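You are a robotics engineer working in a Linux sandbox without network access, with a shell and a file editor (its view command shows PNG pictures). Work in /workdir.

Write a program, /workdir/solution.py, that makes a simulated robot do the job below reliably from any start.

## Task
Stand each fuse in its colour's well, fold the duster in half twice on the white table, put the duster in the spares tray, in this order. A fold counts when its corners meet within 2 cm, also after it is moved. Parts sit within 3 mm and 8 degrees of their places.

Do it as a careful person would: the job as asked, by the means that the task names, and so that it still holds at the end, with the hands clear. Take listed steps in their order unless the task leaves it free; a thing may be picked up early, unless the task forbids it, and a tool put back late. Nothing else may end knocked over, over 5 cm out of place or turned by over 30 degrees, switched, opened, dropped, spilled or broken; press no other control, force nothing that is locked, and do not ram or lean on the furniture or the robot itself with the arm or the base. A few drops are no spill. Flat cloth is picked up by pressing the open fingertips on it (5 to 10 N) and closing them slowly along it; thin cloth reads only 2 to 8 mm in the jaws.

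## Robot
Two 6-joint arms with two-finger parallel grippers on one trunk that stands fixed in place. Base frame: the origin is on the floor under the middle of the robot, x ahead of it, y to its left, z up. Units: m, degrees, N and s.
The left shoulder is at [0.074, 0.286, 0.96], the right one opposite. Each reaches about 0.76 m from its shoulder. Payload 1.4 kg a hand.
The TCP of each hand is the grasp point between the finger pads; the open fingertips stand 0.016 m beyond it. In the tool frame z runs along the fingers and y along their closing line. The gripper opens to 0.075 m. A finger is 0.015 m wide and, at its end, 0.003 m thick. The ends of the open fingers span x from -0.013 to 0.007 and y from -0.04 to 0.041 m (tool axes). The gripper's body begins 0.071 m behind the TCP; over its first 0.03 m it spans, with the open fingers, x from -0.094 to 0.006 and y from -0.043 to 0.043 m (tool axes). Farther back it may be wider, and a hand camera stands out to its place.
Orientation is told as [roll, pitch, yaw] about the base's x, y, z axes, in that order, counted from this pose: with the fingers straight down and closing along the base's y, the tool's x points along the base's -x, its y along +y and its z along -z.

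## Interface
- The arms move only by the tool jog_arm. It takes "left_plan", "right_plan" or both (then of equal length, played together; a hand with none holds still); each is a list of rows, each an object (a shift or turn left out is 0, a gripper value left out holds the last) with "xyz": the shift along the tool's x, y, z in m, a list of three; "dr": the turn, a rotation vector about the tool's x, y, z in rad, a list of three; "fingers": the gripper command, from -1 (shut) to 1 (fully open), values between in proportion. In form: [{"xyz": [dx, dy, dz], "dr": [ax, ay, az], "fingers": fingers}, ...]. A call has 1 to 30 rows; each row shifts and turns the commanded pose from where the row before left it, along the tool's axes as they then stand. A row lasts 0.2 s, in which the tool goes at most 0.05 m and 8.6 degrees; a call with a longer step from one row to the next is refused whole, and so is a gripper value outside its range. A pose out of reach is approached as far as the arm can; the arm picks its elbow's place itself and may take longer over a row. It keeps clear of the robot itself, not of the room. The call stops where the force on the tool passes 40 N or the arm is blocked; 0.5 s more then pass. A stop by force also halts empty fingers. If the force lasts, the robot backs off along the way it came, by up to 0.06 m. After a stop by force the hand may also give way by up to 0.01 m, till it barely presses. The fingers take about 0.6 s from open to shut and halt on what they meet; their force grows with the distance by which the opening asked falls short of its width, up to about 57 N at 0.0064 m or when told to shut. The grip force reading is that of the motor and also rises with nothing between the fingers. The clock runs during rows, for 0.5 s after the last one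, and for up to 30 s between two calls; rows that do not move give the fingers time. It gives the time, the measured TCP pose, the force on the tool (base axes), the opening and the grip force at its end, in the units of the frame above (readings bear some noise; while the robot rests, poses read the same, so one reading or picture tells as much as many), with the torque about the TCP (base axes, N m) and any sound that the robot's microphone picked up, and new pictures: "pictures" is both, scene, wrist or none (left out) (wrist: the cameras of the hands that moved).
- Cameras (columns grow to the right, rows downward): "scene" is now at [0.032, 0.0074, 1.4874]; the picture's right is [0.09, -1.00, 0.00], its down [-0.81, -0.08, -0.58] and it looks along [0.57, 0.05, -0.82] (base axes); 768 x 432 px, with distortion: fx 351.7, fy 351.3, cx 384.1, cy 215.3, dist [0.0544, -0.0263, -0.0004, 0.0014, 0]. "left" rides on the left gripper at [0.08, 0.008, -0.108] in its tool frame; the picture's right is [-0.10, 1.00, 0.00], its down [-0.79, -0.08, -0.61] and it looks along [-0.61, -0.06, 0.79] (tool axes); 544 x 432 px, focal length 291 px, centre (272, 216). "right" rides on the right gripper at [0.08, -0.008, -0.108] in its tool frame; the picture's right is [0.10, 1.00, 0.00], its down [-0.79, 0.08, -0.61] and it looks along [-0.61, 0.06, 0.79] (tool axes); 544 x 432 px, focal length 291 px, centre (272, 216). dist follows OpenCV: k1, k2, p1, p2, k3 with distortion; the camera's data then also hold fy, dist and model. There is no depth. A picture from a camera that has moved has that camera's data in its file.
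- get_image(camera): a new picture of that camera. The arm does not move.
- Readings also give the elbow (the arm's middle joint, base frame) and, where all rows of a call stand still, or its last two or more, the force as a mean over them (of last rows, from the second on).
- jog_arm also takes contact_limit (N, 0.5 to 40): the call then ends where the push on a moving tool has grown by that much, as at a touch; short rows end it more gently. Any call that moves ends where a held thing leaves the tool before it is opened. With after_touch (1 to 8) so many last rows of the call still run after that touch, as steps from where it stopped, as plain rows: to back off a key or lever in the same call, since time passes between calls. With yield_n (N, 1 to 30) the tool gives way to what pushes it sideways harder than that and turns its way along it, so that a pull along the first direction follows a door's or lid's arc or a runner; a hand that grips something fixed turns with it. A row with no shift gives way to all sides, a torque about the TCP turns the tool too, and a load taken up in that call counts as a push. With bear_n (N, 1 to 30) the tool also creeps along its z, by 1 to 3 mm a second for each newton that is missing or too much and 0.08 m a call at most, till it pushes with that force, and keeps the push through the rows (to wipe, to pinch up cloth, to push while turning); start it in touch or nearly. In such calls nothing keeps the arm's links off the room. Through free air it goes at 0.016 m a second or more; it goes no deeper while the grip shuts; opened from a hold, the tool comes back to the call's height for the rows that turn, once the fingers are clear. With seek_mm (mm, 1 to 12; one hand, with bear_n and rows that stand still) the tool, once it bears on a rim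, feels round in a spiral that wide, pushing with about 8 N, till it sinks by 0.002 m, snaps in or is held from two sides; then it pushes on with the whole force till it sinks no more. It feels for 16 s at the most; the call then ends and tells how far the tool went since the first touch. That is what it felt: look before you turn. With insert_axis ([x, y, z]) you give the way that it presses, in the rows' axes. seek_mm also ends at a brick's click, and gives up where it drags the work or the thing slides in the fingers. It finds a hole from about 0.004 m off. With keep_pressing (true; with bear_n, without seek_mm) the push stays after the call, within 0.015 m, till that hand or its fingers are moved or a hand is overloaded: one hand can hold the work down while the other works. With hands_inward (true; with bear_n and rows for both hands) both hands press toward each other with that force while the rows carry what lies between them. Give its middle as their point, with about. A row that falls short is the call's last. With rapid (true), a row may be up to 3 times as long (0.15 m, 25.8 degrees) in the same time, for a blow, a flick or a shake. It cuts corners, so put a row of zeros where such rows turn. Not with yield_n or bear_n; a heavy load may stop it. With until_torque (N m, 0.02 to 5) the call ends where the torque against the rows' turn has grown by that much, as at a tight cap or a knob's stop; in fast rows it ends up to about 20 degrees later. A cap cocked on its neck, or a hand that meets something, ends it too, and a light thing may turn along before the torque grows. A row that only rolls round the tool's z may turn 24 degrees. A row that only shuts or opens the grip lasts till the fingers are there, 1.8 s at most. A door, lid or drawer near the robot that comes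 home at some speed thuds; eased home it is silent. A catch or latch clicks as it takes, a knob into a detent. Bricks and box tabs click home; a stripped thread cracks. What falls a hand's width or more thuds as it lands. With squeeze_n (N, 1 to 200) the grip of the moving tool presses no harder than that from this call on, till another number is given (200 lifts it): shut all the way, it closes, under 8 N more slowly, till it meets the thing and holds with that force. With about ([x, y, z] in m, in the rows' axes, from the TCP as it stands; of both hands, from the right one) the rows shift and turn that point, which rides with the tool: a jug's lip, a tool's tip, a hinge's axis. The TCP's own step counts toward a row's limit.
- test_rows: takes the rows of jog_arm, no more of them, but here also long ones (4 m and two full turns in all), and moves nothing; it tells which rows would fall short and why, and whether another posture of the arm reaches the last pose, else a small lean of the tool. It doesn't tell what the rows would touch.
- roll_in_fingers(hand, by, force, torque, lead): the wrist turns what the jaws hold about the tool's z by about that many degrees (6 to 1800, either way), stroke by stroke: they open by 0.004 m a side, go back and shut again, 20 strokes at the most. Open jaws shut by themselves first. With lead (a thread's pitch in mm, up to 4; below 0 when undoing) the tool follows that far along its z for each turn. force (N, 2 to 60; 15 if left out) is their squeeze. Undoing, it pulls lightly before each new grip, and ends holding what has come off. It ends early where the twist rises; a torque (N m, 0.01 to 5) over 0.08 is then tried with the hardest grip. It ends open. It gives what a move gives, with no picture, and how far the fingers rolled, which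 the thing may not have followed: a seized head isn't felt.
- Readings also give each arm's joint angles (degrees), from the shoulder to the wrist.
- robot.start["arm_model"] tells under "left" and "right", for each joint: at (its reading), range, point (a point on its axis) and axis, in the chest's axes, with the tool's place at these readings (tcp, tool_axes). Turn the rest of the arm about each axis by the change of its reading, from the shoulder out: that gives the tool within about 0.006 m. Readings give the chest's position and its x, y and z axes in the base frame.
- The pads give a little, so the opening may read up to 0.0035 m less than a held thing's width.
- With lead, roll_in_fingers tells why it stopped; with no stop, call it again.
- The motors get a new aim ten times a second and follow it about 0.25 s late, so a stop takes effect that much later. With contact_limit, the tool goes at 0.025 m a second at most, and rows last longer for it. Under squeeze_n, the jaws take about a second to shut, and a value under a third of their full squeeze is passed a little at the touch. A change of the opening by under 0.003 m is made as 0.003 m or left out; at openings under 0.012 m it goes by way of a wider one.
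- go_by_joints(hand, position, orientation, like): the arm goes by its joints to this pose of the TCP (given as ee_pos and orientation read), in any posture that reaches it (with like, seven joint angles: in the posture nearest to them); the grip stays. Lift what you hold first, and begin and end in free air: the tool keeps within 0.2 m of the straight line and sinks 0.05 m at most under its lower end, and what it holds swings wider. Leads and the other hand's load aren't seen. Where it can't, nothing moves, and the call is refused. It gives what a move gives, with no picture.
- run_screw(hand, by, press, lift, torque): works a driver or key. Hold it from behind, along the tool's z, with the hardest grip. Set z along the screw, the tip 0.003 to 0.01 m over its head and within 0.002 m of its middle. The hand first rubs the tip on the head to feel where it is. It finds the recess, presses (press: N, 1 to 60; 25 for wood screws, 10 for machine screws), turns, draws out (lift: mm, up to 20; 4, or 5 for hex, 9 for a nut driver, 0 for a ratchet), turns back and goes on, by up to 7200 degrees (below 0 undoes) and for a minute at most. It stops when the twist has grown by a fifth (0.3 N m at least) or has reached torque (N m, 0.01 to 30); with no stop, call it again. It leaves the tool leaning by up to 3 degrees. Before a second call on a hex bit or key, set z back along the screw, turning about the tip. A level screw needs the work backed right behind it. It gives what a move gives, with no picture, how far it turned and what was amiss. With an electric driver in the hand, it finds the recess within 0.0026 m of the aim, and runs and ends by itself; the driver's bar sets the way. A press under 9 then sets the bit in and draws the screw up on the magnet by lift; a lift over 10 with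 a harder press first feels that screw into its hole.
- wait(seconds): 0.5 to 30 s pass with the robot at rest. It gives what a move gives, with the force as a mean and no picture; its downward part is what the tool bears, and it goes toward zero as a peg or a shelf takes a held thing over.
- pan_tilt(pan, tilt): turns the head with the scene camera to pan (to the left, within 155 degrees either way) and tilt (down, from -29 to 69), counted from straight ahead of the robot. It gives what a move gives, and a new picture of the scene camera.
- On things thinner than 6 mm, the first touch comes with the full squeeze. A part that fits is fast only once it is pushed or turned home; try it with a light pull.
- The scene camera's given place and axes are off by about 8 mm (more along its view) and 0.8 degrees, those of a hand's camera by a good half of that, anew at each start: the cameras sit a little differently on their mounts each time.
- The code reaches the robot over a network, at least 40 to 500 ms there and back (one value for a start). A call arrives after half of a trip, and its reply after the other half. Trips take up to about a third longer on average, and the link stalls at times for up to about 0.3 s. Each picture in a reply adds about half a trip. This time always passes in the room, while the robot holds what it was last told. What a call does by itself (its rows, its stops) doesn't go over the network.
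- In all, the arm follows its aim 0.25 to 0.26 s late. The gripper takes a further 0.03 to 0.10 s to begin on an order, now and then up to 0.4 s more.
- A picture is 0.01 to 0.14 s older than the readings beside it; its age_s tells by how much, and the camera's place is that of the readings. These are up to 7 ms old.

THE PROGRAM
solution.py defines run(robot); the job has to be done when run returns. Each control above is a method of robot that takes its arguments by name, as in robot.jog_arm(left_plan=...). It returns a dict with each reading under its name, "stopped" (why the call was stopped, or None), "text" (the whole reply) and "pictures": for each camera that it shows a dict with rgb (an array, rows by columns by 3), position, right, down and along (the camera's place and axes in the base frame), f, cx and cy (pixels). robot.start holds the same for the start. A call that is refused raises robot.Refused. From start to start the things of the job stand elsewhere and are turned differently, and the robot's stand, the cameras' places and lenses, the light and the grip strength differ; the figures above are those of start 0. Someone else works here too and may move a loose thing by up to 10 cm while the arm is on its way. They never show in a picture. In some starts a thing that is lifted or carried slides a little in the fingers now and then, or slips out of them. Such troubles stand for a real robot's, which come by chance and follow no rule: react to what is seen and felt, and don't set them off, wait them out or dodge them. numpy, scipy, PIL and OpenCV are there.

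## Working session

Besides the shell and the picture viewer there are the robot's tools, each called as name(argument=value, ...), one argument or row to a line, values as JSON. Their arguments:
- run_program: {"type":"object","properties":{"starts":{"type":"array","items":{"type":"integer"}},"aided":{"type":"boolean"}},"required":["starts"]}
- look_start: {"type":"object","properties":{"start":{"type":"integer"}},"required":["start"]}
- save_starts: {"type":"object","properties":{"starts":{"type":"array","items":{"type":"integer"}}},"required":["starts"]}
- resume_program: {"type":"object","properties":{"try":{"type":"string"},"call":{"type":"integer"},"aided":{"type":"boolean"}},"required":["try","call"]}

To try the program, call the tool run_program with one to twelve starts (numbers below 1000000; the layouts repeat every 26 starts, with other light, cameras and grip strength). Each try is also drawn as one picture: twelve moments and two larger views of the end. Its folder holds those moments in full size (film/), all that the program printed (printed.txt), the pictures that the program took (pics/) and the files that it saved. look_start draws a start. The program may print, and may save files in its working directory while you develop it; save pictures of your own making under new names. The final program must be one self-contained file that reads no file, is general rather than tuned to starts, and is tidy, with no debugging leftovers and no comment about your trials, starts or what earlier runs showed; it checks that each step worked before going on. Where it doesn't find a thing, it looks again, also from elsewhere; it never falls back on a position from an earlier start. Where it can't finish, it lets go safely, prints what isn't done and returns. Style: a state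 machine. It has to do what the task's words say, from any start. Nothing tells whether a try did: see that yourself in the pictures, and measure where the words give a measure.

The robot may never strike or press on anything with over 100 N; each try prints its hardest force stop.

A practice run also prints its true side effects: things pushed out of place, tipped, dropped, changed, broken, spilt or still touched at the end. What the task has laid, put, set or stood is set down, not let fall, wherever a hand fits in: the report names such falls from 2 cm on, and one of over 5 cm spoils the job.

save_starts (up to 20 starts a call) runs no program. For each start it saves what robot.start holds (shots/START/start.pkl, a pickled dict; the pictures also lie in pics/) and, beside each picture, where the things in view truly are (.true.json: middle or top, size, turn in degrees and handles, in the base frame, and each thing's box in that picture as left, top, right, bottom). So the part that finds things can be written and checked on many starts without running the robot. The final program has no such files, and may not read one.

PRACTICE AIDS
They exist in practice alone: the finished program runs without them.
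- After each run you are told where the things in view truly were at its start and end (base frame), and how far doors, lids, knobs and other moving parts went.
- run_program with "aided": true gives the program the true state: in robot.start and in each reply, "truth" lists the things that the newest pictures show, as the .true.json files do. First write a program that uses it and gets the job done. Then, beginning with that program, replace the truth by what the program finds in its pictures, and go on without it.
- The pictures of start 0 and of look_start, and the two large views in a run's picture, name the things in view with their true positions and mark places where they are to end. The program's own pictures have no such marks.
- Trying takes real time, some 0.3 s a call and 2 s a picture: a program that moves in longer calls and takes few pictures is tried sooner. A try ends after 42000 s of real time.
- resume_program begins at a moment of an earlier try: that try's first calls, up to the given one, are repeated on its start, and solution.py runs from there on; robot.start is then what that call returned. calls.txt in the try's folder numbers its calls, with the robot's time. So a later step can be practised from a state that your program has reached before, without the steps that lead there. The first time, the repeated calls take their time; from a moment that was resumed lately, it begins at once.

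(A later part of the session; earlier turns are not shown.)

View /tmp/a.png

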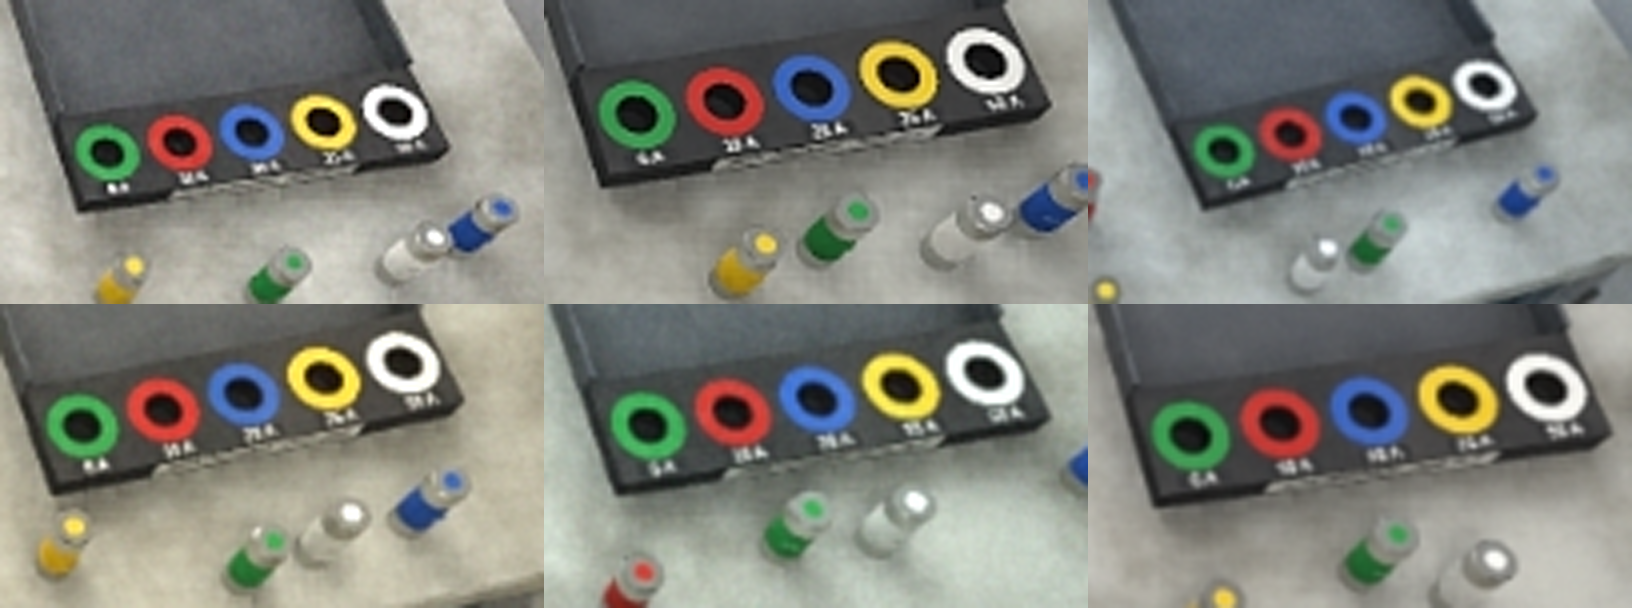

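```bash
cd /workdir && ls -la . src dev && cat src/a_geom.py
```

```text
.:
total 48
drwxr-xr-x  8 agent agent 4096 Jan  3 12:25 .
drwxr-xr-x 22 root  root  4096 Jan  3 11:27 ..
drwxr-xr-x  2 agent agent 4096 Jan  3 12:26 dev
drwxr-xr-x  2 agent agent 4096 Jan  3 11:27 pics
drwxr-xr-x 15 agent agent 4096 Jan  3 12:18 runs
drwxr-xr-x 28 agent agent 4096 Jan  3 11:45 shots
-rw-r--r--  1 agent agent 8774 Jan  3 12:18 solution.py
drwxr-xr-x  2 agent agent 4096 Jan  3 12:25 src
drwxr-xr-x  3 agent agent 4096 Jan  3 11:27 start0

dev:
total 72
drwxr-xr-x 2 agent agent 4096 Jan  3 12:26 .
drwxr-xr-x 8 agent agent 4096 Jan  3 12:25 ..
-rw-r--r-- 1 agent agent 1765 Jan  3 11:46 base0.py
-rw-r--r-- 1 agent agent 4371 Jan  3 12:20 cal1.py
-rw-r--r-- 1 agent agent 2080 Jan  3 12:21 cal2.py
-rw-r--r-- 1 agent agent 1297 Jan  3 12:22 cal3.py
-rw-r--r-- 1 agent agent 3829 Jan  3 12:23 cal4.py
-rw-r--r-- 1 agent agent  971 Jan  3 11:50 e1.py
-rw-r--r-- 1 agent agent  565 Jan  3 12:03 e2.py
-rw-r--r-- 1 agent agent  930 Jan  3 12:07 e3.py
-rw-r--r-- 1 agent agent 1275 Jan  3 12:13 e4.py
-rw-r--r-- 1 agent agent 1397 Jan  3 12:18 e5.py
-rw-r--r-- 1 agent agent 7377 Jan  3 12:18 lib.py
-rw-r--r-- 1 agent agent  916 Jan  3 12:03 mos.py
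-rw-r--r-- 1 agent agent 1175 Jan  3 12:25 t1.py
-rw-r--r-- 1 agent agent  645 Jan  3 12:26 t2.py

src:
total 28
drwxr-xr-x 2 agent agent 4096 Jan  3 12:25 .
drwxr-xr-x 8 agent agent 4096 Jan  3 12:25 ..
-rw-r--r-- 1 agent agent 9556 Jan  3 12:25 a_geom.py
-rw-r--r-- 1 agent agent 6661 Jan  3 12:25 b_vision.py
"""Stand the fuses in their wells, fold the duster twice and lay it in the spares tray.

The job is a state machine (class Job, at the end). Both arms and all three cameras are first
calibrated against the coloured rings of the wells, so that everything afterwards is measured
and commanded in one frame, which is the base frame as far as it can be told.
"""
import copy
import itertools

import cv2
import numpy as np
from scipy import ndimage
from scipy.optimize import least_squares, minimize
from scipy.spatial.transform import Rotation

HANDS = ('left', 'right')
COLOURS = ('green', 'red', 'blue', 'yellow', 'white')
UP = np.array([0.0, 0.0, 1.0])

# The robot (m).
ARM_BASE = {'left': np.array([0.06, 0.3, 0.96]), 'right': np.array([0.06, -0.3, 0.96])}
SHOULDER_OFFSET, UPPER_ARM, FOREARM, WRIST_LINK = 0.02, 0.264, 0.2523, 0.0735
ELBOW_STRAIGHT = 13.76                        # the elbow's reading when the arm is straight
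WRIST_IN_TOOL = np.array([-0.044, 0.0, -0.167])
CAMERA_IN_TOOL = np.array([0.08, 0.0, -0.108])
FINGER_END = 0.016                            # from the TCP to the fingertips
FINGER_APEX = np.array([0.0046, 0.0023, 0.0158])  # the tip that the hand camera sees, jaws shut
FULL_OPENING = 0.075
STAND_FRONT, STAND_TOP = 0.175, 0.92          # the plate that carries the arms

# The things (m).
FUSE_RADIUS, FUSE_LENGTH, FUSE_DOT, FUSE_CAP = 0.011, 0.058, 0.0047, 0.012
RING_RADIUS, WELL_RADIUS, WELL_PITCH = 0.0211, 0.012, 0.051
WELL_TOP, WELL_FLOOR = 0.0222, 0.004          # over the table
TRAY_FRONT, TRAY_BACK, TRAY_HALF_WIDTH, TRAY_HEIGHT = -0.033, 0.287, 0.128, 0.03  # from the wells
TRAY_BAY = 0.158                              # from the wells to the middle of the duster's bay


class Trouble(Exception):
    """A step that cannot be finished."""


# ---------------------------------------------------------------------------------- geometry

def unit(v):
    v = np.asarray(v, float)
    return v / max(np.linalg.norm(v), 1e-12)


def flat(v):
    return np.asarray(v, float) * [1, 1, 0]


def gap(a, b):
    """The level distance between two points."""
    return float(np.linalg.norm(flat(a) - flat(b)))


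def at_level(p, z):
    return np.array([p[0], p[1], z])


def toward(degrees):
    return np.array([np.cos(np.radians(degrees)), np.sin(np.radians(degrees)), 0.0])


def heading(v):
    return float(np.degrees(np.arctan2(v[1], v[0])))


def wrapped(degrees, period=360):
    return (degrees + period / 2) % period - period / 2


def turn(vector):
    return Rotation.from_rotvec(vector).as_matrix()


def turn_between(start, end):
    """The rotation vector, in base axes, that takes one set of axes to another."""
    return Rotation.from_matrix(end @ start.T).as_rotvec()


def axes_of(roll, pitch, yaw):
    return Rotation.from_euler('xyz', [roll, pitch, yaw], degrees=True).as_matrix() * [-1, 1, -1]


def tool(yaw, lean=0.0, bearing=None):
    """Tool axes, fingers down and turned by yaw, then leaned to point toward the bearing."""
    bearing = yaw if bearing is None else bearing
    return turn(-np.radians(lean) * toward(bearing + 90)) @ axes_of(0, 0, yaw)


def posture(hand, position, axes):
    """Joint angles (degrees), joint axes and points on them for a TCP pose."""
    wrist = position + axes @ WRIST_IN_TOOL
    out = unit(flat(wrist - ARM_BASE[hand]))
    side = np.cross(UP, out)
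    link = unit(axes[:, 2] - side * (axes[:, 2] @ side))
    shoulder = ARM_BASE[hand] + SHOULDER_OFFSET * out
    knuckle = wrist - WRIST_LINK * link
    span = knuckle - shoulder
    cosine = (span @ span - UPPER_ARM ** 2 - FOREARM ** 2) / (2 * UPPER_ARM * FOREARM)
    bend = np.arccos(np.clip(cosine, -1, 1))
    lift = np.arctan2(span @ out, span[2]) - np.arctan2(FOREARM * np.sin(bend),
                                                       UPPER_ARM + FOREARM * np.cos(bend))
    elbow = shoulder + UPPER_ARM * (np.sin(lift) * out + np.cos(lift) * UP)
    pitch = np.arctan2(link @ out, link[2]) % (2 * np.pi) - lift - bend
    across = np.cross(side, link)
    roll = np.arctan2(np.cross(across, axes[:, 0]) @ axes[:, 2], across @ axes[:, 0])
    angles = np.degrees([np.arctan2(out[1], out[0]), lift, bend, pitch,
                         np.arcsin(axes[:, 2] @ side), roll])
    angles[2:4] += [ELBOW_STRAIGHT, -ELBOW_STRAIGHT]
    return (angles, np.array([UP, side, side, side, -across, axes[:, 2]]),
            np.array([ARM_BASE[hand], shoulder, elbow, knuckle, wrist, wrist]))


def reachable(hand, position, axes, elbow=38):
    """Whether the arm takes this pose with its joints off their ends, and clear of its stand."""
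    q = posture(hand, position, axes)[0]
    if not (q[1] < 110 and elbow < q[2] < 166 and abs(q[3]) < 83 and abs(q[4]) < 75
            and abs(q[5]) < 112):
        return False
    body = [CAMERA_IN_TOOL] + [[x, y, -0.085] for x in (-0.075, -0.01) for y in (-0.04, 0.04)]
    points = position + np.array(body) @ axes.T
    return bool(np.all((points[:, 0] > STAND_FRONT + 0.03) | (points[:, 2] > STAND_TOP + 0.03)))


def least_lean(hand, position, yaw, bearing=None, first=0, last=80):
    """The most upright tool axes with which the hand gets there, or None."""
    for lean in range(first, last + 1, 2):
        if reachable(hand, position, tool(yaw, lean, bearing)):
            return tool(yaw, lean, bearing)
    return None


class View:
    """A picture with its camera's pose and lens."""

    def __init__(self, picture):
        self.rgb = picture['rgb']
        self.position = np.array(picture['position'], float)
        u, _, vt = np.linalg.svd(np.array([picture[k] for k in ('right', 'down', 'along')]).T)
        self.axes = u @ vt
        self.focal = np.array([picture['f'], picture.get('fy', picture['f'])])
        self.centre = np.array([picture['cx'], picture['cy']]) - 0.5
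        self.dist = np.array(picture.get('dist', np.zeros(5)), float)

    def moved(self, shift, rotation, pivot=None):
        pivot = self.position if pivot is None else pivot
        other, matrix = copy.copy(self), turn(rotation)
        other.position = pivot + shift + matrix @ (self.position - pivot)
        other.axes = matrix @ self.axes
        return other

    def distorted(self, n):
        k1, k2, p1, p2, k3 = self.dist
        x, y = n[..., 0], n[..., 1]
        r2 = np.minimum(x * x + y * y, 2.0)
        gain = 1 + r2 * (k1 + r2 * (k2 + r2 * k3))
        return np.stack([x * gain + 2 * p1 * x * y + p2 * (r2 + 2 * x * x),
                         y * gain + 2 * p2 * x * y + p1 * (r2 + 2 * y * y)], -1)

    def project(self, points):
        local = (np.asarray(points) - self.position) @ self.axes
        n = local[..., :2] / np.maximum(local[..., 2:], 1e-3)
        return (self.distorted(n) if self.dist.any() else n) * self.focal + self.centre

    def rays(self, pixels):
        n = seen = (np.asarray(pixels, float) - self.centre) / self.focal
        for _ in range(5 if self.dist.any() else 0):
            n = n + seen - self.distorted(n)
        return np.concatenate([n, np.ones_like(n[..., :1])], -1) @ self.axes.T

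    def on_level(self, pixels, z):
        rays = self.rays(pixels)
        return self.position + rays * (z - self.position[2]) / np.minimum(rays[..., 2:], -1e-3)

    def shows(self, points, margin=0):
        pixels, size = self.project(points), np.array(self.rgb.shape[1::-1])
        return np.all((pixels >= margin) & (pixels <= size - 1 - margin), -1)

    def sample(self, points, image=None):
        """The picture's values (or those of an image of its size) at some points in space."""
        pixels = self.project(points).astype(np.float32)
        grid = pixels.reshape(1, -1, 2) if pixels.ndim < 3 else pixels
        values = cv2.remap(self.rgb if image is None else image, grid, None, cv2.INTER_LINEAR,
                           borderMode=cv2.BORDER_REPLICATE)
        return values.reshape(pixels.shape[:-1] + values.shape[2:])


class Plan:
    """A level grid of points, onto which pictures are laid to be seen from straight above."""

    def __init__(self, middle, half, cell):
        self.cell, self.origin = cell, np.asarray(middle, float) - [half, half, 0]
        steps = np.arange(int(round(2 * half / cell)) + 1)
        self.points = self.point(np.stack(np.meshgrid(steps, steps), -1))

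    def point(self, cells):
        cells = np.asarray(cells, float)
        return self.origin + self.cell * np.concatenate([cells, 0 * cells[..., :1]], -1)

    def cells(self, points):
        return (np.asarray(points) - self.origin)[..., :2] / self.cell


class Tray:
    """The spares tray, placed by its middle well; its depth runs away from the wells."""

    def __init__(self, origin, yaw, order):
        self.origin, self.yaw, self.order = np.asarray(origin, float), float(yaw), list(order)
        self.table = self.origin[2] - WELL_TOP

    def point(self, depth, left, height=0.0):
        return (self.origin + depth * toward(self.yaw) + left * toward(self.yaw + 90)
                + (height - WELL_TOP) * UP)

    def local(self, points):
        offset = np.asarray(points) - self.origin
        return offset @ toward(self.yaw), offset @ toward(self.yaw + 90)

    def well(self, colour):
        return self.point(0, WELL_PITCH * (2 - self.order.index(colour)), WELL_TOP)

    def clearance(self, points):
        """How far points lie outside the tray's outline (below zero: inside)."""
        depth, left = self.local(points)
        return np.maximum(np.maximum(TRAY_FRONT - depth, depth - TRAY_BACK),
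                          np.abs(left) - TRAY_HALF_WIDTH)
```

```bash
cd /workdir && cat src/b_vision.py && cat dev/lib.py
```

```text
# ---------------------------------------------------------------------------- rings and fuses

def colour_name(rgb):
    """The name of a ring's or fuse's colour; None for dark things and the duster's orange."""
    hue, saturation, value = cv2.cvtColor(np.float32([[rgb]]), cv2.COLOR_RGB2HSV)[0, 0]
    if saturation < 0.27:
        return 'white' if value > 125 else None
    if value < 55 or 14 < hue < 36:
        return None
    return ('red' if hue < 15 or hue > 320 else 'yellow' if hue < 80
            else 'green' if hue < 180 else 'blue')


def find_rings(view):
    """The empty wells' rings that are wholly in view: {colour: (outer edge, hole's edge)}."""
    zoom = 3
    value = cv2.resize(view.rgb.max(2), None, fx=zoom, fy=zoom, interpolation=cv2.INTER_CUBIC)
    found = {}
    for level in (125, 150, 105, 175, 85):
        outlines, tree = cv2.findContours((value > level).astype(np.uint8), cv2.RETR_CCOMP,
                                          cv2.CHAIN_APPROX_NONE)
        for hole, (_, _, _, parent) in zip(outlines, tree[0] if outlines else ()):
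            if parent < 0 or len(hole) < 30:
                continue
            rim = outlines[parent]
            if not 0.15 < cv2.contourArea(hole) / cv2.contourArea(rim) < 0.48:
                continue
            (middle, size, _), hole_middle = cv2.fitEllipse(rim), cv2.fitEllipse(hole)[0]
            if (abs(np.pi * size[0] * size[1] / 4 / cv2.contourArea(rim) - 1) > 0.012
                    or np.hypot(*np.subtract(middle, hole_middle)) > 0.1 * size[0]):
                continue
            rim, hole = (edge[np.linspace(0, len(edge), 20, False).astype(int), 0].astype(float)
                         for edge in (rim, hole))
            rim, hole = (rim - 1) / zoom, (hole - 1) / zoom
            band = np.round(rim + 0.22 * (rim.mean(0) - rim)).astype(int)
            colour = colour_name(np.median(view.rgb[band[:, 1], band[:, 0]], 0))
            if colour:
                found.setdefault(colour, (rim, hole))
    return found


def tray_from_rings(view, rings):
    """A first placing of the tray from a view of all five rings, or None."""
    if len(rings) < len(COLOURS):
        return None
    rays = {c: view.on_level(rim.mean(0), view.position[2] - 1) - view.position
            for c, (rim, _) in rings.items()}
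    order = sorted(rays, key=lambda c: -rays[c][1])
    row = np.array([rays[c] for c in order])
    step = np.polyfit(np.arange(2, -3, -1), row, 1)[0]
    if np.abs(np.diff(row, axis=0) + step).max() > 0.2 * np.linalg.norm(step):
        return None
    origin = view.position + row.mean(0) * WELL_PITCH / np.linalg.norm(step)
    return Tray(origin, heading(step) - 90, order)


def ring_misfit(view, rings, tray):
    """How far, in pixels, the edges seen lie from the rings of this tray."""
    misfit = [np.zeros(0)]
    for colour, edges in rings.items():
        well = tray.well(colour)
        scale = view.focal[0] / np.linalg.norm(well - view.position)
        for edge, radius in zip(edges, (RING_RADIUS, WELL_RADIUS)):
            misfit.append(scale * (np.linalg.norm(view.on_level(edge, well[2]) - well, axis=1)
                                   - radius))
    return np.concatenate(misfit)


def fingertip_pixels(rgb, expected):
    """The pixels of the two dark fingertips against a light ground, or None."""
    value, zoom, tips = rgb.max(2).astype(np.float32), 4, []
    for left, top in np.round(expected).astype(int) - 30:
        patch = cv2.resize(value[top:top + 75, left:left + 60], None, fx=zoom, fy=zoom,
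                           interpolation=cv2.INTER_CUBIC)
        dark, light = np.percentile(patch, [3, 70])
        labels = ndimage.label(patch < (dark + light) / 2)[0]
        if light < 1.5 * dark or not labels[-1].any():
            return None
        rows, columns = np.nonzero(labels == np.bincount(labels[-1][labels[-1] > 0]).argmax())
        end = columns[rows < rows.min() + 2 * zoom]
        if rows.min() == 0 or np.ptp(end) > 12 * zoom:
            return None
        tips.append([left + (end.mean() - 1.5) / zoom, top + (rows.min() - 2) / zoom])
    return np.array(tips)


def edge_field(image, soft=0.025):
    """Edges as complex numbers: the length (up to 1) tells how plain, half the angle the normal."""
    logs = cv2.GaussianBlur(np.log(image.astype(np.float32) + 20), (0, 0), 0.7)
    slope = (cv2.Scharr(logs, -1, 1, 0) + 1j * cv2.Scharr(logs, -1, 0, 1)) / 32
    field = (slope ** 2).mean(2)
    return np.dstack([field.real, field.imag]) / (np.abs(field) + soft ** 2)[..., None]


def edge_support(view, field, points, tangents):
    """For each point of a model's outline, how well the picture has an edge along it (-1 to 1)."""
    run = view.project(points + 1e-3 * tangents) - view.project(points)
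    angle = 2 * np.arctan2(run[..., 1], run[..., 0])
    seen = view.sample(points, field)
    return -(seen[..., 0] * np.cos(angle) + seen[..., 1] * np.sin(angle)) * view.shows(points)


def circle(radius, count=36):
    """Points round a level circle about the origin, and their tangents."""
    spokes = np.array([toward(a) for a in np.linspace(0, 360, count, False)])
    return radius * spokes, np.cross(UP, spokes)


def standing_fuses(view, middle, half):
    """The upright fuses whose tops lie round about middle: a list of (score, colour, top)."""
    plan = Plan(middle, half, 0.001)
    field = edge_field(view.sample(plan.points)) * view.shows(plan.points)[..., None]
    reach = np.arange(-14, 15)
    offsets = reach[None] + 1j * reach[:, None]
    score = 0
    for radius, weight in ((FUSE_RADIUS, 0.65), (FUSE_DOT, 0.35)):
        band = np.exp(-0.5 * (np.abs(offsets) - radius / plan.cell) ** 2 / 0.7 ** 2)
        kernel = weight * band / band.sum() * np.exp(2j * np.angle(offsets))
        score = score + sum(cv2.filter2D(field[..., k], -1, part.astype(np.float32))
                            for k, part in enumerate((kernel.real, kernel.imag)))
    found = []
    for row, column in np.argwhere((score == ndimage.maximum_filter(score, 15)) & (score > 0.3)):
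        top = plan.point([column, row])
        dot = np.median(view.sample(top + circle(0.5 * FUSE_DOT, 8)[0]), 0)
        cap = np.median(view.sample(top + circle(0.72 * FUSE_RADIUS, 12)[0]), 0)
        if colour_name(dot) and np.ptp(cap) < 0.25 * cap.max() and cap.max() > 85:
            near = score[max(row - 1, 0):row + 2, max(column - 1, 0):column + 2]
            shift = np.array(ndimage.center_of_mass(near - near.min()))[::-1] - 1
            found.append((score[row, column], colour_name(dot), plan.point([column, row] + shift)))
    return sorted(found, key=lambda f: -f[0])


import time, pickle
import numpy as np, cv2
from scipy.spatial.transform import Rotation as Rot
HANDS = ('left', 'right')
say = print
def print(*a):
    with open('trace.txt', 'a') as f: say(*a, file=f)
DOWN = np.diag([-1.0, 1.0, -1.0])
UP = np.array([0, 0, 1.0])
BASE = {'left': np.array([0.06, 0.3, 0.96]), 'right': np.array([0.06, -0.3, 0.96])}
def rpy(r, p, y):
    return Rot.from_euler('xyz', [r, p, y], degrees=True).as_matrix() @ DOWN
def unit(v):
    v = np.asarray(v, float); return v / max(np.linalg.norm(v), 1e-12)
def heading(v): return np.degrees(np.arctan2(v[1], v[0]))
def along(deg): return np.array([np.cos(np.radians(deg)), np.sin(np.radians(deg)), 0])
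def joints(hand, p, R):
    wrist = p + R @ [-0.044, 0, -0.167] - BASE[hand]
    out = unit([wrist[0], wrist[1], 0]); side = np.cross(UP, out)
    link = unit(R[:, 2] - side * (R[:, 2] @ side))
    r, z = wrist @ out - 0.02 - 0.0735 * (link @ out), wrist[2] - 0.0735 * link[2]
    c = (r * r + z * z - 0.264 ** 2 - 0.2523 ** 2) / (2 * 0.264 * 0.2523)
    if abs(c) > 1: return None
    bend = np.arccos(c)
    sh = np.degrees(np.arctan2(r, z) - np.arctan2(0.2523 * np.sin(bend), 0.264 + 0.2523 * c))
    el = np.degrees(bend) + 13.76
    pitch = np.degrees(np.arctan2(link @ out, link[2])) % 360 - sh - el
    sway = np.degrees(np.arcsin(R[:, 2] @ side))
    x0 = np.cross(side, link)
    roll = np.degrees(np.arctan2(np.cross(x0, R[:, 0]) @ R[:, 2], x0 @ R[:, 0]))
    return np.array([heading(out), sh, el, pitch, sway, roll])
def reachable(hand, p, R, elbow=35):
    q = joints(hand, np.asarray(p, float), R)
    return q is not None and q[1] < 112 and elbow < q[2] < 168 and abs(q[3]) < 84 and abs(q[4]) < 80 and abs(q[5]) < 113
class View:
    def __init__(s, pic):
        s.rgb = pic.get('rgb'); s.pos = np.array(pic['position'], float)
        u, _, vt = np.linalg.svd(np.array([pic['right'], pic['down'], pic['along']], float).T)
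        s.R = u @ vt
        s.K = np.array([[pic['f'], 0, pic['cx']], [0, pic.get('fy', pic['f']), pic['cy']], [0, 0, 1.0]])
        s.dist = np.array(pic.get('dist', np.zeros(5)), float)
    def project(s, P):
        P = np.asarray(P, float); c = (P.reshape(-1, 3) - s.pos) @ s.R
        return cv2.projectPoints(c, np.zeros(3), np.zeros(3), s.K, s.dist)[0].reshape(P.shape[:-1] + (2,)) - 0.5
    def ray(s, px):
        px = np.asarray(px, float) + 0.5
        n = cv2.undistortPoints(px.reshape(-1, 1, 2), s.K, s.dist).reshape(-1, 2)
        return (np.c_[n, np.ones(len(n))] @ s.R.T).reshape(px.shape[:-1] + (3,))
    def at_height(s, px, z):
        d = s.ray(px); return s.pos + d * ((z - s.pos[2]) / d[..., 2])[..., None]
def finger_cmd(w): return float(np.clip(w / 0.0375 - 1, -1, 1))
class Bot:
    def __init__(s, robot):
        s.r = robot; s.last = robot.start; s.log = []; s.T = {}; s.note(robot.start)
    def note(s, r, tag=''):
        if 'left_ee_pos' in r: s.last = r
        for c, p in (r.get('pictures') or {}).items(): cv2.imwrite(f'p{len(s.log):03d}{c[0]}.png', p['rgb'][:, :, ::-1])
        for t in r.get('truth') or []: s.T[t['name']] = t
        s.log.append((tag, {k: ({c: {a: b for a, b in p.items() if a != 'rgb'} for c, p in v.items()} if k == 'pictures' else v) for k, v in r.items()}))
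        return r
    def pose(s, h):
        return np.array(s.last[h + '_ee_pos']), rpy(*s.last[h + '_orientation'])
    def show(s, hands, tag=''):
        r = s.last
        extra = [l for l in r['text'].split('\n') if not any(l.startswith(k) for k in ('clock', 'left_', 'right_', 'chest', 'head', 'left joints', 'right joints'))]
        for h in hands:
            print(f"#{len(s.log)-1} t={r['clock']:.1f}", tag, h, r[h + '_ee_pos'], r[h + '_orientation'], 'F', r[h + '_wrist_force'], 'w', r[h + '_grip_width'], r[h + '_gripper_force'], *[e[:110] for e in extra])
    def jog(s, tag='', **kw):
        s.note(s.r.jog_arm(**kw), tag); s.show([h for h in HANDS if h + '_plan' in kw], tag); return s.last
    def path(s, paths, step=0.04, width=None, hold=0, tag='', **kw):
        m = len(next(iter(paths.values())))
        cur = {h: s.pose(h) for h in paths}; rows = {h: [] for h in paths}
        steps = step if isinstance(step, (list, tuple)) else [step] * m
        for k in range(m):
            n = 1
            for h in paths:
                p, R = paths[h][k]; R = cur[h][1] if R is None else R
                n = max(n, np.linalg.norm(np.array(p) - cur[h][0]) / steps[k], np.degrees(Rot.from_matrix(cur[h][1].T @ R).magnitude()) / (24 if kw.get('rapid') else 8))
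            n = int(np.ceil(n))
            for h in paths:
                p, R = paths[h][k]; p = np.array(p, float); p0, Ra = cur[h]; R = Ra if R is None else R
                w = Rot.from_matrix(Ra.T @ R).as_rotvec()
                if not reachable(h, p, R, 20): print('  !! unreachable', h, p.round(3), joints(h, p, R))
                for i in range(n):
                    Ri = Ra @ Rot.from_rotvec(w * i / n).as_matrix()
                    rows[h].append({'xyz': (Ri.T @ (p - p0) / n).tolist(), 'dr': (w / n).tolist()})
                cur[h] = (p, R)
        for h in paths:
            rows[h] += [{'xyz': [0, 0, 0]} for _ in range(hold)]
            if width is not None: rows[h][0]['fingers'] = finger_cmd(width)
        n = len(next(iter(rows.values()))); pics = kw.pop('pictures', 'none')
        for a in range(0, n, 30):
            s.jog(tag, **{h + '_plan': rows[h][a:a + 30] for h in paths}, pictures=pics if a + 30 >= n else 'none', **kw)
        return s.last
    def move(s, goals, **kw): return s.path({h: [g] for h, g in goals.items()}, **kw)
    def shift(s, d, **kw): return s.move({h: (s.pose(h)[0] + v, None) for h, v in d.items()}, **kw)
    def pic(s, cam):
        r = s.note(s.r.get_image(camera=cam), 'pic'); print(f'#{len(s.log)-1} pic', cam, s.duster()); return View(r['pictures'][cam])
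    def duster(s):
        d = s.T.get('duster'); return (d.get('own_corners'), d.get('lies_open'), d.get('top_z')) if d else None
    def save(s): pickle.dump(s.log, open('log.pkl', 'wb'))
def leaning(hand, p, yaw, lean0=0, elbow=40):
    for lean in range(lean0, 60, 2):
        if reachable(hand, p, rpy(0, -lean, yaw), elbow): break
    return rpy(0, -lean, yaw)

def tool(yaw, lean=0, toward=None):
    t = yaw if toward is None else toward
    return Rot.from_rotvec(-np.radians(lean) * along(t + 90)).as_matrix() @ rpy(0, 0, yaw)
def least_lean(hand, tip, yaw, toward=None, lean0=0, elbow=40):
    for lean in range(lean0, 80, 2):
        R = tool(yaw, lean, toward)
        if reachable(hand, tcp_for(tip, R), R, elbow): break
    return R
def tcp_for(tip, R):
    return np.asarray(tip, float) - R @ [-0.003 + 0.01 * np.clip(-R[2, 0] / 0.2, -1, 1), 0, 0.016]
def press_close(b, hands, w, depth=0.008, bear=None):
    for h in hands:
        b.shift({h: [0, 0, -0.05]}, step=0.005, contact_limit=4, tag='touch')
    plans = {}
    for h in hands:
        d = b.pose(h)[1].T @ [0, 0, -1.0]
        plans[h + '_plan'] = [{'xyz': (d * depth / 2).tolist()}] * 2 + [{'xyz': [0, 0, 0]}] * 2
    b.jog('press', **plans, pictures='wrist')
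    rows = [{'fingers': finger_cmd(x)} for x in np.arange(w - 0.004, 0.011, -0.004)] + [{'fingers': -1}, {}, {}]
    b.jog('close', **{h + '_plan': rows for h in hands})
    b.shift({h: [0, 0, 0.025 + depth] for h in hands}, step=0.012, width=0, pictures='wrist', tag='lift')
    print(b.duster())
```

```bash
cd /workdir && cat dev/cal4.py && cat dev/e5.py && cat dev/mos.py && cat shots/0/pics/000_scene.true.json | head -80; ls shots/0 shots/0/pics
```

```text
import sys,glob; sys.path.insert(0,'/workdir/dev')
from cal3 import *
from scipy.sparse import lil_matrix
A=pickle.load(open('/tmp/cal.pkl','rb'))
def levers(hand,p,R):
    q=np.radians(joints(hand,p,R)); out=along(np.degrees(q[0])); side=np.cross(UP,out)
    sh=BASE[hand]+0.02*out; el=sh+0.264*(np.sin(q[1])*out+np.cos(q[1])*UP)
    w=p+R@[-0.044,0,-0.167]; link=unit(R[:,2]-side*(R[:,2]@side)); wr=w-0.0735*link
    ax=np.array([UP,side,side,side,np.cross(link,side),R[:,2]]); pts=np.array([BASE[hand],sh,el,wr,w,w])
    hand_c=w+0.06*R[:,2]
    masses=[(el,0.9,2),(wr,0.7,3),(hand_c,0.9,6)]
    tau=np.array([sum(m*np.cross(c-pts[j],-UP)@ax[j] for c,m,n in masses if j<n) for j in range(6)])
    return ax,pts,tau
S=[]
for d,(T,allobs) in A.items():
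  for h in HANDS:
    obs=[o for o in allobs if o['h']==h]
    mx=np.max([o['v'].rgb for o in obs],0)
    o=obs[0]; p=np.array(o['r'][h+'_ee_pos']); R=rpy(*o['r'][h+'_orientation'])
    tp=tips(mx,o['v'].project(p+np.array([[0.007,-0.039,0.016],[0.007,0.039,0.016]])@R.T))
    obs=[o for o in obs if len(o['R'])>=2]
    for o in obs:
        o['p']=np.array(o['r'][h+'_ee_pos']); o['Rt']=rpy(*o['r'][h+'_orientation']); o['lv']=levers(h,o['p'],o['Rt'])
        o['E']=np.vstack([eo[::8] for c,(eo,ei) in o['R'].items()]); o['k']=np.concatenate([[2-COL.index(c)]*len(eo[::8]) for c,(eo,ei) in o['R'].items()])
    S.append((d,h,T,obs,tp))
def mounted(o,x):
    v=View.__new__(View); v.__dict__.update(o['v'].__dict__)
    v.pos=v.pos+o['Rt']@x[6:9]; v.R=Rot.from_rotvec(o['Rt']@x[9:12]).as_matrix()@v.R; return v
def cam(o,x,g):
    v=mounted(o,x); ax,pts,tau=o['lv']; dq=x[:6]+np.r_[0,g[3:7],0]*tau+np.r_[0,g[7:10],0,0]
    w=dq@ax+np.r_[x[12:14],0]; dp=dq@np.cross(ax,o['p']-pts)+x[14:17]+np.cross(np.r_[x[12:14],0],o['p']-pts[0])
    Q=Rot.from_rotvec(w).as_matrix(); v.pos=o['p']+dp+Q@(v.pos-o['p']); v.R=Q@v.R; return v
PRI=np.r_[0.012,0.012,0.012,0.03,0.03,0.035,[0.004]*3,[0.006]*3,0.002,0.002,[0.001]*3]
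def res1(s,x,g):
    d,h,T,obs,tp=s; t=T['spares tray']; out=[]; phi=x[17]
    for o in obs:
        v=cam(o,x,g); C=np.array(t['centre'])-0.1272*along(phi)+0.051*o['k'][:,None]*along(phi+90)
        out.append((np.linalg.norm((v.at_height(o['E'],0.7622)-C)[:,:2],axis=1)-0.0211)*700)
        for c,(P,q) in o['D'].items(): out.append((v.at_height(q,0.798)-P)[:2]*1000)
    o=obs[0]; out.append(3*(mounted(o,x).project(o['p']+np.array([[g[0],-0.0375-g[1],g[2]],[g[0],0.0375+g[1],g[2]]])@o['Rt'].T)-tp).ravel())
    out.append(x[:17]/PRI); out.append([(phi-t['yaw']-90)/0.3])
    return np.concatenate(out)
for mode in (0,1,2):
    GP=np.r_[0.004,0.002,0.0005,[0.05 if mode else 1e-6]*4,[0.02 if mode==2 else 1e-6]*3]; G0=np.r_[0.006,0.002,0.016,np.zeros(7)]
    def res(X): return np.concatenate([res1(s,X[10+18*k:28+18*k],X[:10]) for k,s in enumerate(S)]+[(X[:10]-G0)/GP])
    X=np.concatenate([G0]+[np.r_[np.zeros(17),s[2]['spares tray']['yaw']+90] for s in S])
    for it in range(8):
        r=res(X); J=np.zeros((len(r),len(X))); a=0
        for j in range(10): Y=X.copy(); Y[j]+=1e-6; J[:,j]=(res(Y)-r)/1e-6
        for k,s in enumerate(S):
            x=X[10+18*k:28+18*k]; r0=res1(s,x,X[:10])
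            for j in range(18): y=x.copy(); y[j]+=1e-6; J[a:a+len(r0),10+18*k+j]=(res1(s,y,X[:10])-r0)/1e-6
            a+=len(r0)
        w=(1+(r/1.5)**2)**-0.25; X-=np.linalg.lstsq(J*w[:,None],r*w,rcond=None)[0]
    print('mode',mode,'cost',(np.sqrt(1+(res(X)/1.5)**2)-1).sum().round(0),'apex',(X[:3]*1000).round(1),'sag',X[3:7].round(3),'bias',np.degrees(X[7:10]).round(2))
    if mode==1:
      for k,s in enumerate(S):
        x=X[10+18*k:28+18*k]; r=res1(s,x,X[:10])
        print('  ',s[0][-3:],s[1][0],'res %.2f'%np.abs(r[:-22]).mean(),'tip',(r[-22:-18]/3).round(1),'dq',np.degrees(x[:6]).round(1),'mt',(x[6:9]*1e3).round(0),np.degrees(x[9:12]).round(1))
def run(robot):
    b = Bot(robot)
    b.move({'left': ([0.3,0.42,0.95], tool(0)), 'right': ([0.27,-0.48,0.95], tool(0))}, pictures='scene', width=0)
    b.shift({h: [0,0,0] for h in HANDS}, width=0.02, hold=2)
    b.jog('shut', left_plan=[{'fingers':-1}], right_plan=[{'xyz':[0,0,0],'fingers':-1}])
    b.shift({h: [0,0,0] for h in HANDS}, width=0.075, hold=2)
    t = b.T['spares tray']; phi = t['yaw']+90
    c = np.array(t['centre'] if 'centre' in t else np.array(t['top'])-0.031*along(phi)); c[2]=0.77
    w = c - 0.125*along(phi)
    u, v = along(phi), along(phi+90)
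    def go(h, du, dv, z, yaw, lean, toward=None):
        p = w + du*u + dv*v; p[2]=z
        R = tool(yaw, lean, toward)
        if p[0] < 0.3: p[0] = 0.3
        if not reachable(h, p, R, 30): R = least_lean(h, p, yaw, toward, lean, 35)
        b.move({h: (p, R)}, pictures='wrist', hold=1, tag='cal')
    for a in [(-0.06,0,0.93,0,0),(-0.04,0,0.87,0,0),(-0.02,0.1,0.87,0,0),(-0.02,-0.1,0.87,0,0),(0,0,0.88,50,0),(0,0,0.88,90,0),(0,0,0.88,-50,0),(0,0,0.88,-90,0),(0.04,0,0.9,0,15),(0.04,0,0.9,0,15,90),(0.04,0,0.9,0,15,-90),(-0.04,0,0.87,0,0)]:
        go('right', *a)
    b.move({'right': ([0.27,-0.5,0.97], tool(0))})
    for a in [(0,0.3,0.93,-60,0),(0,0.25,0.88,-90,0),(0,0.18,0.88,-90,0),(-0.03,0.15,0.88,-45,0),(0.05,0.2,0.88,-110,0),(-0.04,0.15,0.88,-20,0),(0,0.35,0.88,-90,0)]:
        go('left', *a)
    b.save()
import sys,cv2,numpy as np,os
# usage: mos.py run cols scale name[:x0,y0,x1,y1] ...
run,cols,sc=sys.argv[1],int(sys.argv[2]),float(sys.argv[3])
import glob
d=glob.glob(f'/workdir/runs/{run}*')[0]
ims=[]
for n in sys.argv[4:]:
    crop=None
    if ':' in n: n,c=n.split(':'); crop=list(map(int,c.split(',')))
    num,cam=n[:-1],{'s':'scene','l':'left','r':'right'}[n[-1]]
    f=f'{d}/p{int(num):03d}{cam[0]}.png'
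    if not os.path.exists(f): print('missing',f); continue
    im=cv2.imread(f)
    if crop: im=im[crop[1]:crop[3],crop[0]:crop[2]]
    k=432*sc/im.shape[0]
    im=cv2.resize(im,None,fx=k,fy=k,interpolation=cv2.INTER_CUBIC if k>1 else cv2.INTER_AREA)
    cv2.putText(im,n,(5,20),0,0.6,(0,0,255),2); ims.append(im)
rows=[np.hstack(ims[i:i+cols]) for i in range(0,len(ims),cols)]
W=max(r.shape[1] for r in rows)
cv2.imwrite('/tmp/a.png',np.vstack([np.pad(r,((0,0),(0,W-r.shape[1]),(0,0))) for r in rows]))
{"time_s": 0.0, "things": [{"name": "green spare fuse", "centre": [0.397, -0.263, 0.769], "size": [0.022, 0.022, 0.058], "yaw": -96.0, "tilt": 0, "foot_top_z": [0.74, 0.798], "box": [515, 269, 533, 289]}, {"name": "red spare fuse", "centre": [0.496, -0.064, 0.769], "size": [0.022, 0.022, 0.058], "yaw": -45.0, "tilt": 0, "foot_top_z": [0.74, 0.798], "box": [429, 224, 441, 244]}, {"name": "blue spare fuse", "centre": [0.402, -0.377, 0.769], "size": [0.022, 0.022, 0.058], "yaw": -85.0, "tilt": 0, "foot_top_z": [0.74, 0.798], "box": [566, 272, 589, 292]}, {"name": "yellow spare fuse", "centre": [0.382, -0.162, 0.769], "size": [0.022, 0.022, 0.058], "yaw": -106.0, "tilt": 0, "foot_top_z": [0.74, 0.798], "box": [470, 271, 486, 290]}, {"name": "white spare fuse", "centre": [0.405, -0.336, 0.769], "size": [0.022, 0.022, 0.058], "yaw": -78.0, "tilt": 0, "foot_top_z": [0.74, 0.798], "box": [547, 268, 568, 288]}, {"name": "duster", "centre": [0.502, 0.25, 0.762], "corners": [[0.597, 0.379, 0.741], [0.393, 0.283, 0.741], [0.493, 0.147, 0.741], [0.61, 0.165, 0.756]], "top_z": 0.818, "own_corners": [[0.434, 0.33, 0.741], [0.428, 0.2, 0.768], [0.493, 0.147, 0.741], [0.597, 0.379, 0.741]], "lies_open": 0.29, "box": [271, 207, 357, 265]}, {"name": "white table", "top": [0.581, 0.05, 0.74], "size":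 [1.06, 0.59], "yaw": -77.0}, {"name": "spares tray", "top": [0.642, -0.243, 0.744], "size": [0.246, 0.248], "yaw": -77.0}]}shots/0:
pics
start.pkl

shots/0/pics:
000_left.json
000_left.png
000_left.true.json
000_right.json
000_right.png
000_right.true.json
000_scene.json
000_scene.png
000_scene.true.json
```

View /workdir/start0/pics/000_scene.png

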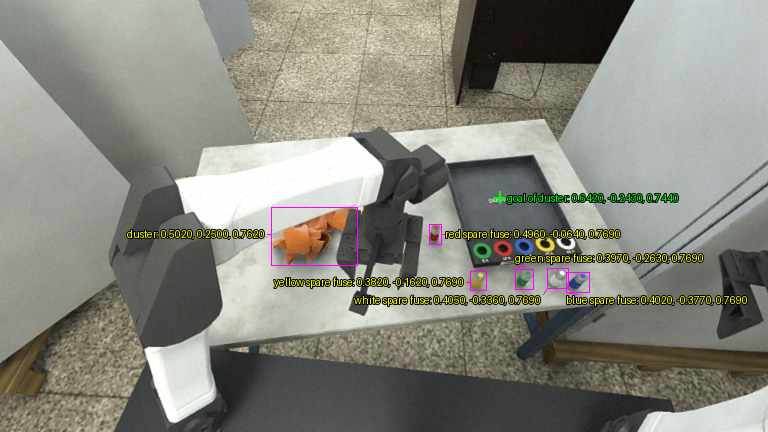

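```bash
cd /workdir && ls runs/009_start1 | head -40; python dev/mos.py 009_start13 3 1 1s 5r 6r 9r 13r 19l; cat dev/t1.py dev/t2.py
```

```text
calls.txt
film
film.png
log.pkl
p000l.png
p000r.png
p000s.png
p001s.png
p005r.png
p006r.png
p007r.png
p008r.png
p009r.png
p010r.png
p011r.png
p012r.png
p013r.png
p014r.png
p015r.png
p016r.png
p018l.png
p019l.png
p020l.png
p021l.png
p022l.png
p023l.png
p024l.png
pics
printed.txt
solution.py
trace.txt
import sys; sys.path.insert(0,'/workdir/dev')
import pickle,glob,time
exec(open('/workdir/src/a_geom.py').read()+open('/workdir/src/b_vision.py').read())
ok=0
for s in range(26):
    d=pickle.load(open(f'shots/{s}/start.pkl','rb')); v=View(d['pictures']['scene']); R=find_rings(v); t=tray_from_rings(v,R)
    print(s,len(R),t and (t.origin.round(3).tolist(),round(t.yaw,1)),end=' | ')
print()
for d in sorted(glob.glob('runs/009*')):
    L=pickle.load(open(d+'/log.pkl','rb')); T={t['name']:t for _,r in L for t in r.get('truth') or []}
    st={c:[] for c in COLOURS}; false=[]; miss=[]
    for i,(tag,r) in enumerate(L):
        for h,p in (r.get('pictures') or {}).items():
            if i==0: continue
            v=View(dict(p,rgb=cv2.imread(f'{d}/p{i:03d}{h[0]}.png')[:,:,::-1].copy()))
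            F=standing_fuses(v,[0.38,-0.28,0.798],0.28)
            got=set()
            for sc,c,top in F:
                if gap(top,T[c+' spare fuse']['centre'])<0.035 and c not in got: st[c].append(round(float(sc),2)); got.add(c)
                else: false.append((i,c,round(float(sc),2)))
    print(d); 
    for c in COLOURS: print('   ',c,st[c])
    print('   false',false)
import pickle,glob
exec(open('/workdir/src/a_geom.py').read()+open('/workdir/src/b_vision.py').read())
ims=[]
for d in sorted(glob.glob('runs/009*')):
    L=pickle.load(open(d+'/log.pkl','rb')); T={t['name']:t for _,r in L for t in r.get('truth') or []}
    v=View(dict(L[1][1]['pictures']['scene'],rgb=cv2.imread(f'{d}/p001s.png')[:,:,::-1].copy()))
    R=find_rings(v); print(d,list(R))
    x,y=v.project(T['spares tray']['centre']-0.16*toward(12)).astype(int)
    ims.append(cv2.resize(v.rgb[y-38:y+38,x-68:x+68,::-1],None,fx=4,fy=4,interpolation=cv2.INTER_CUBIC))
cv2.imwrite('/tmp/a.png',np.vstack([np.hstack(ims[:3]),np.hstack(ims[3:])]))
```

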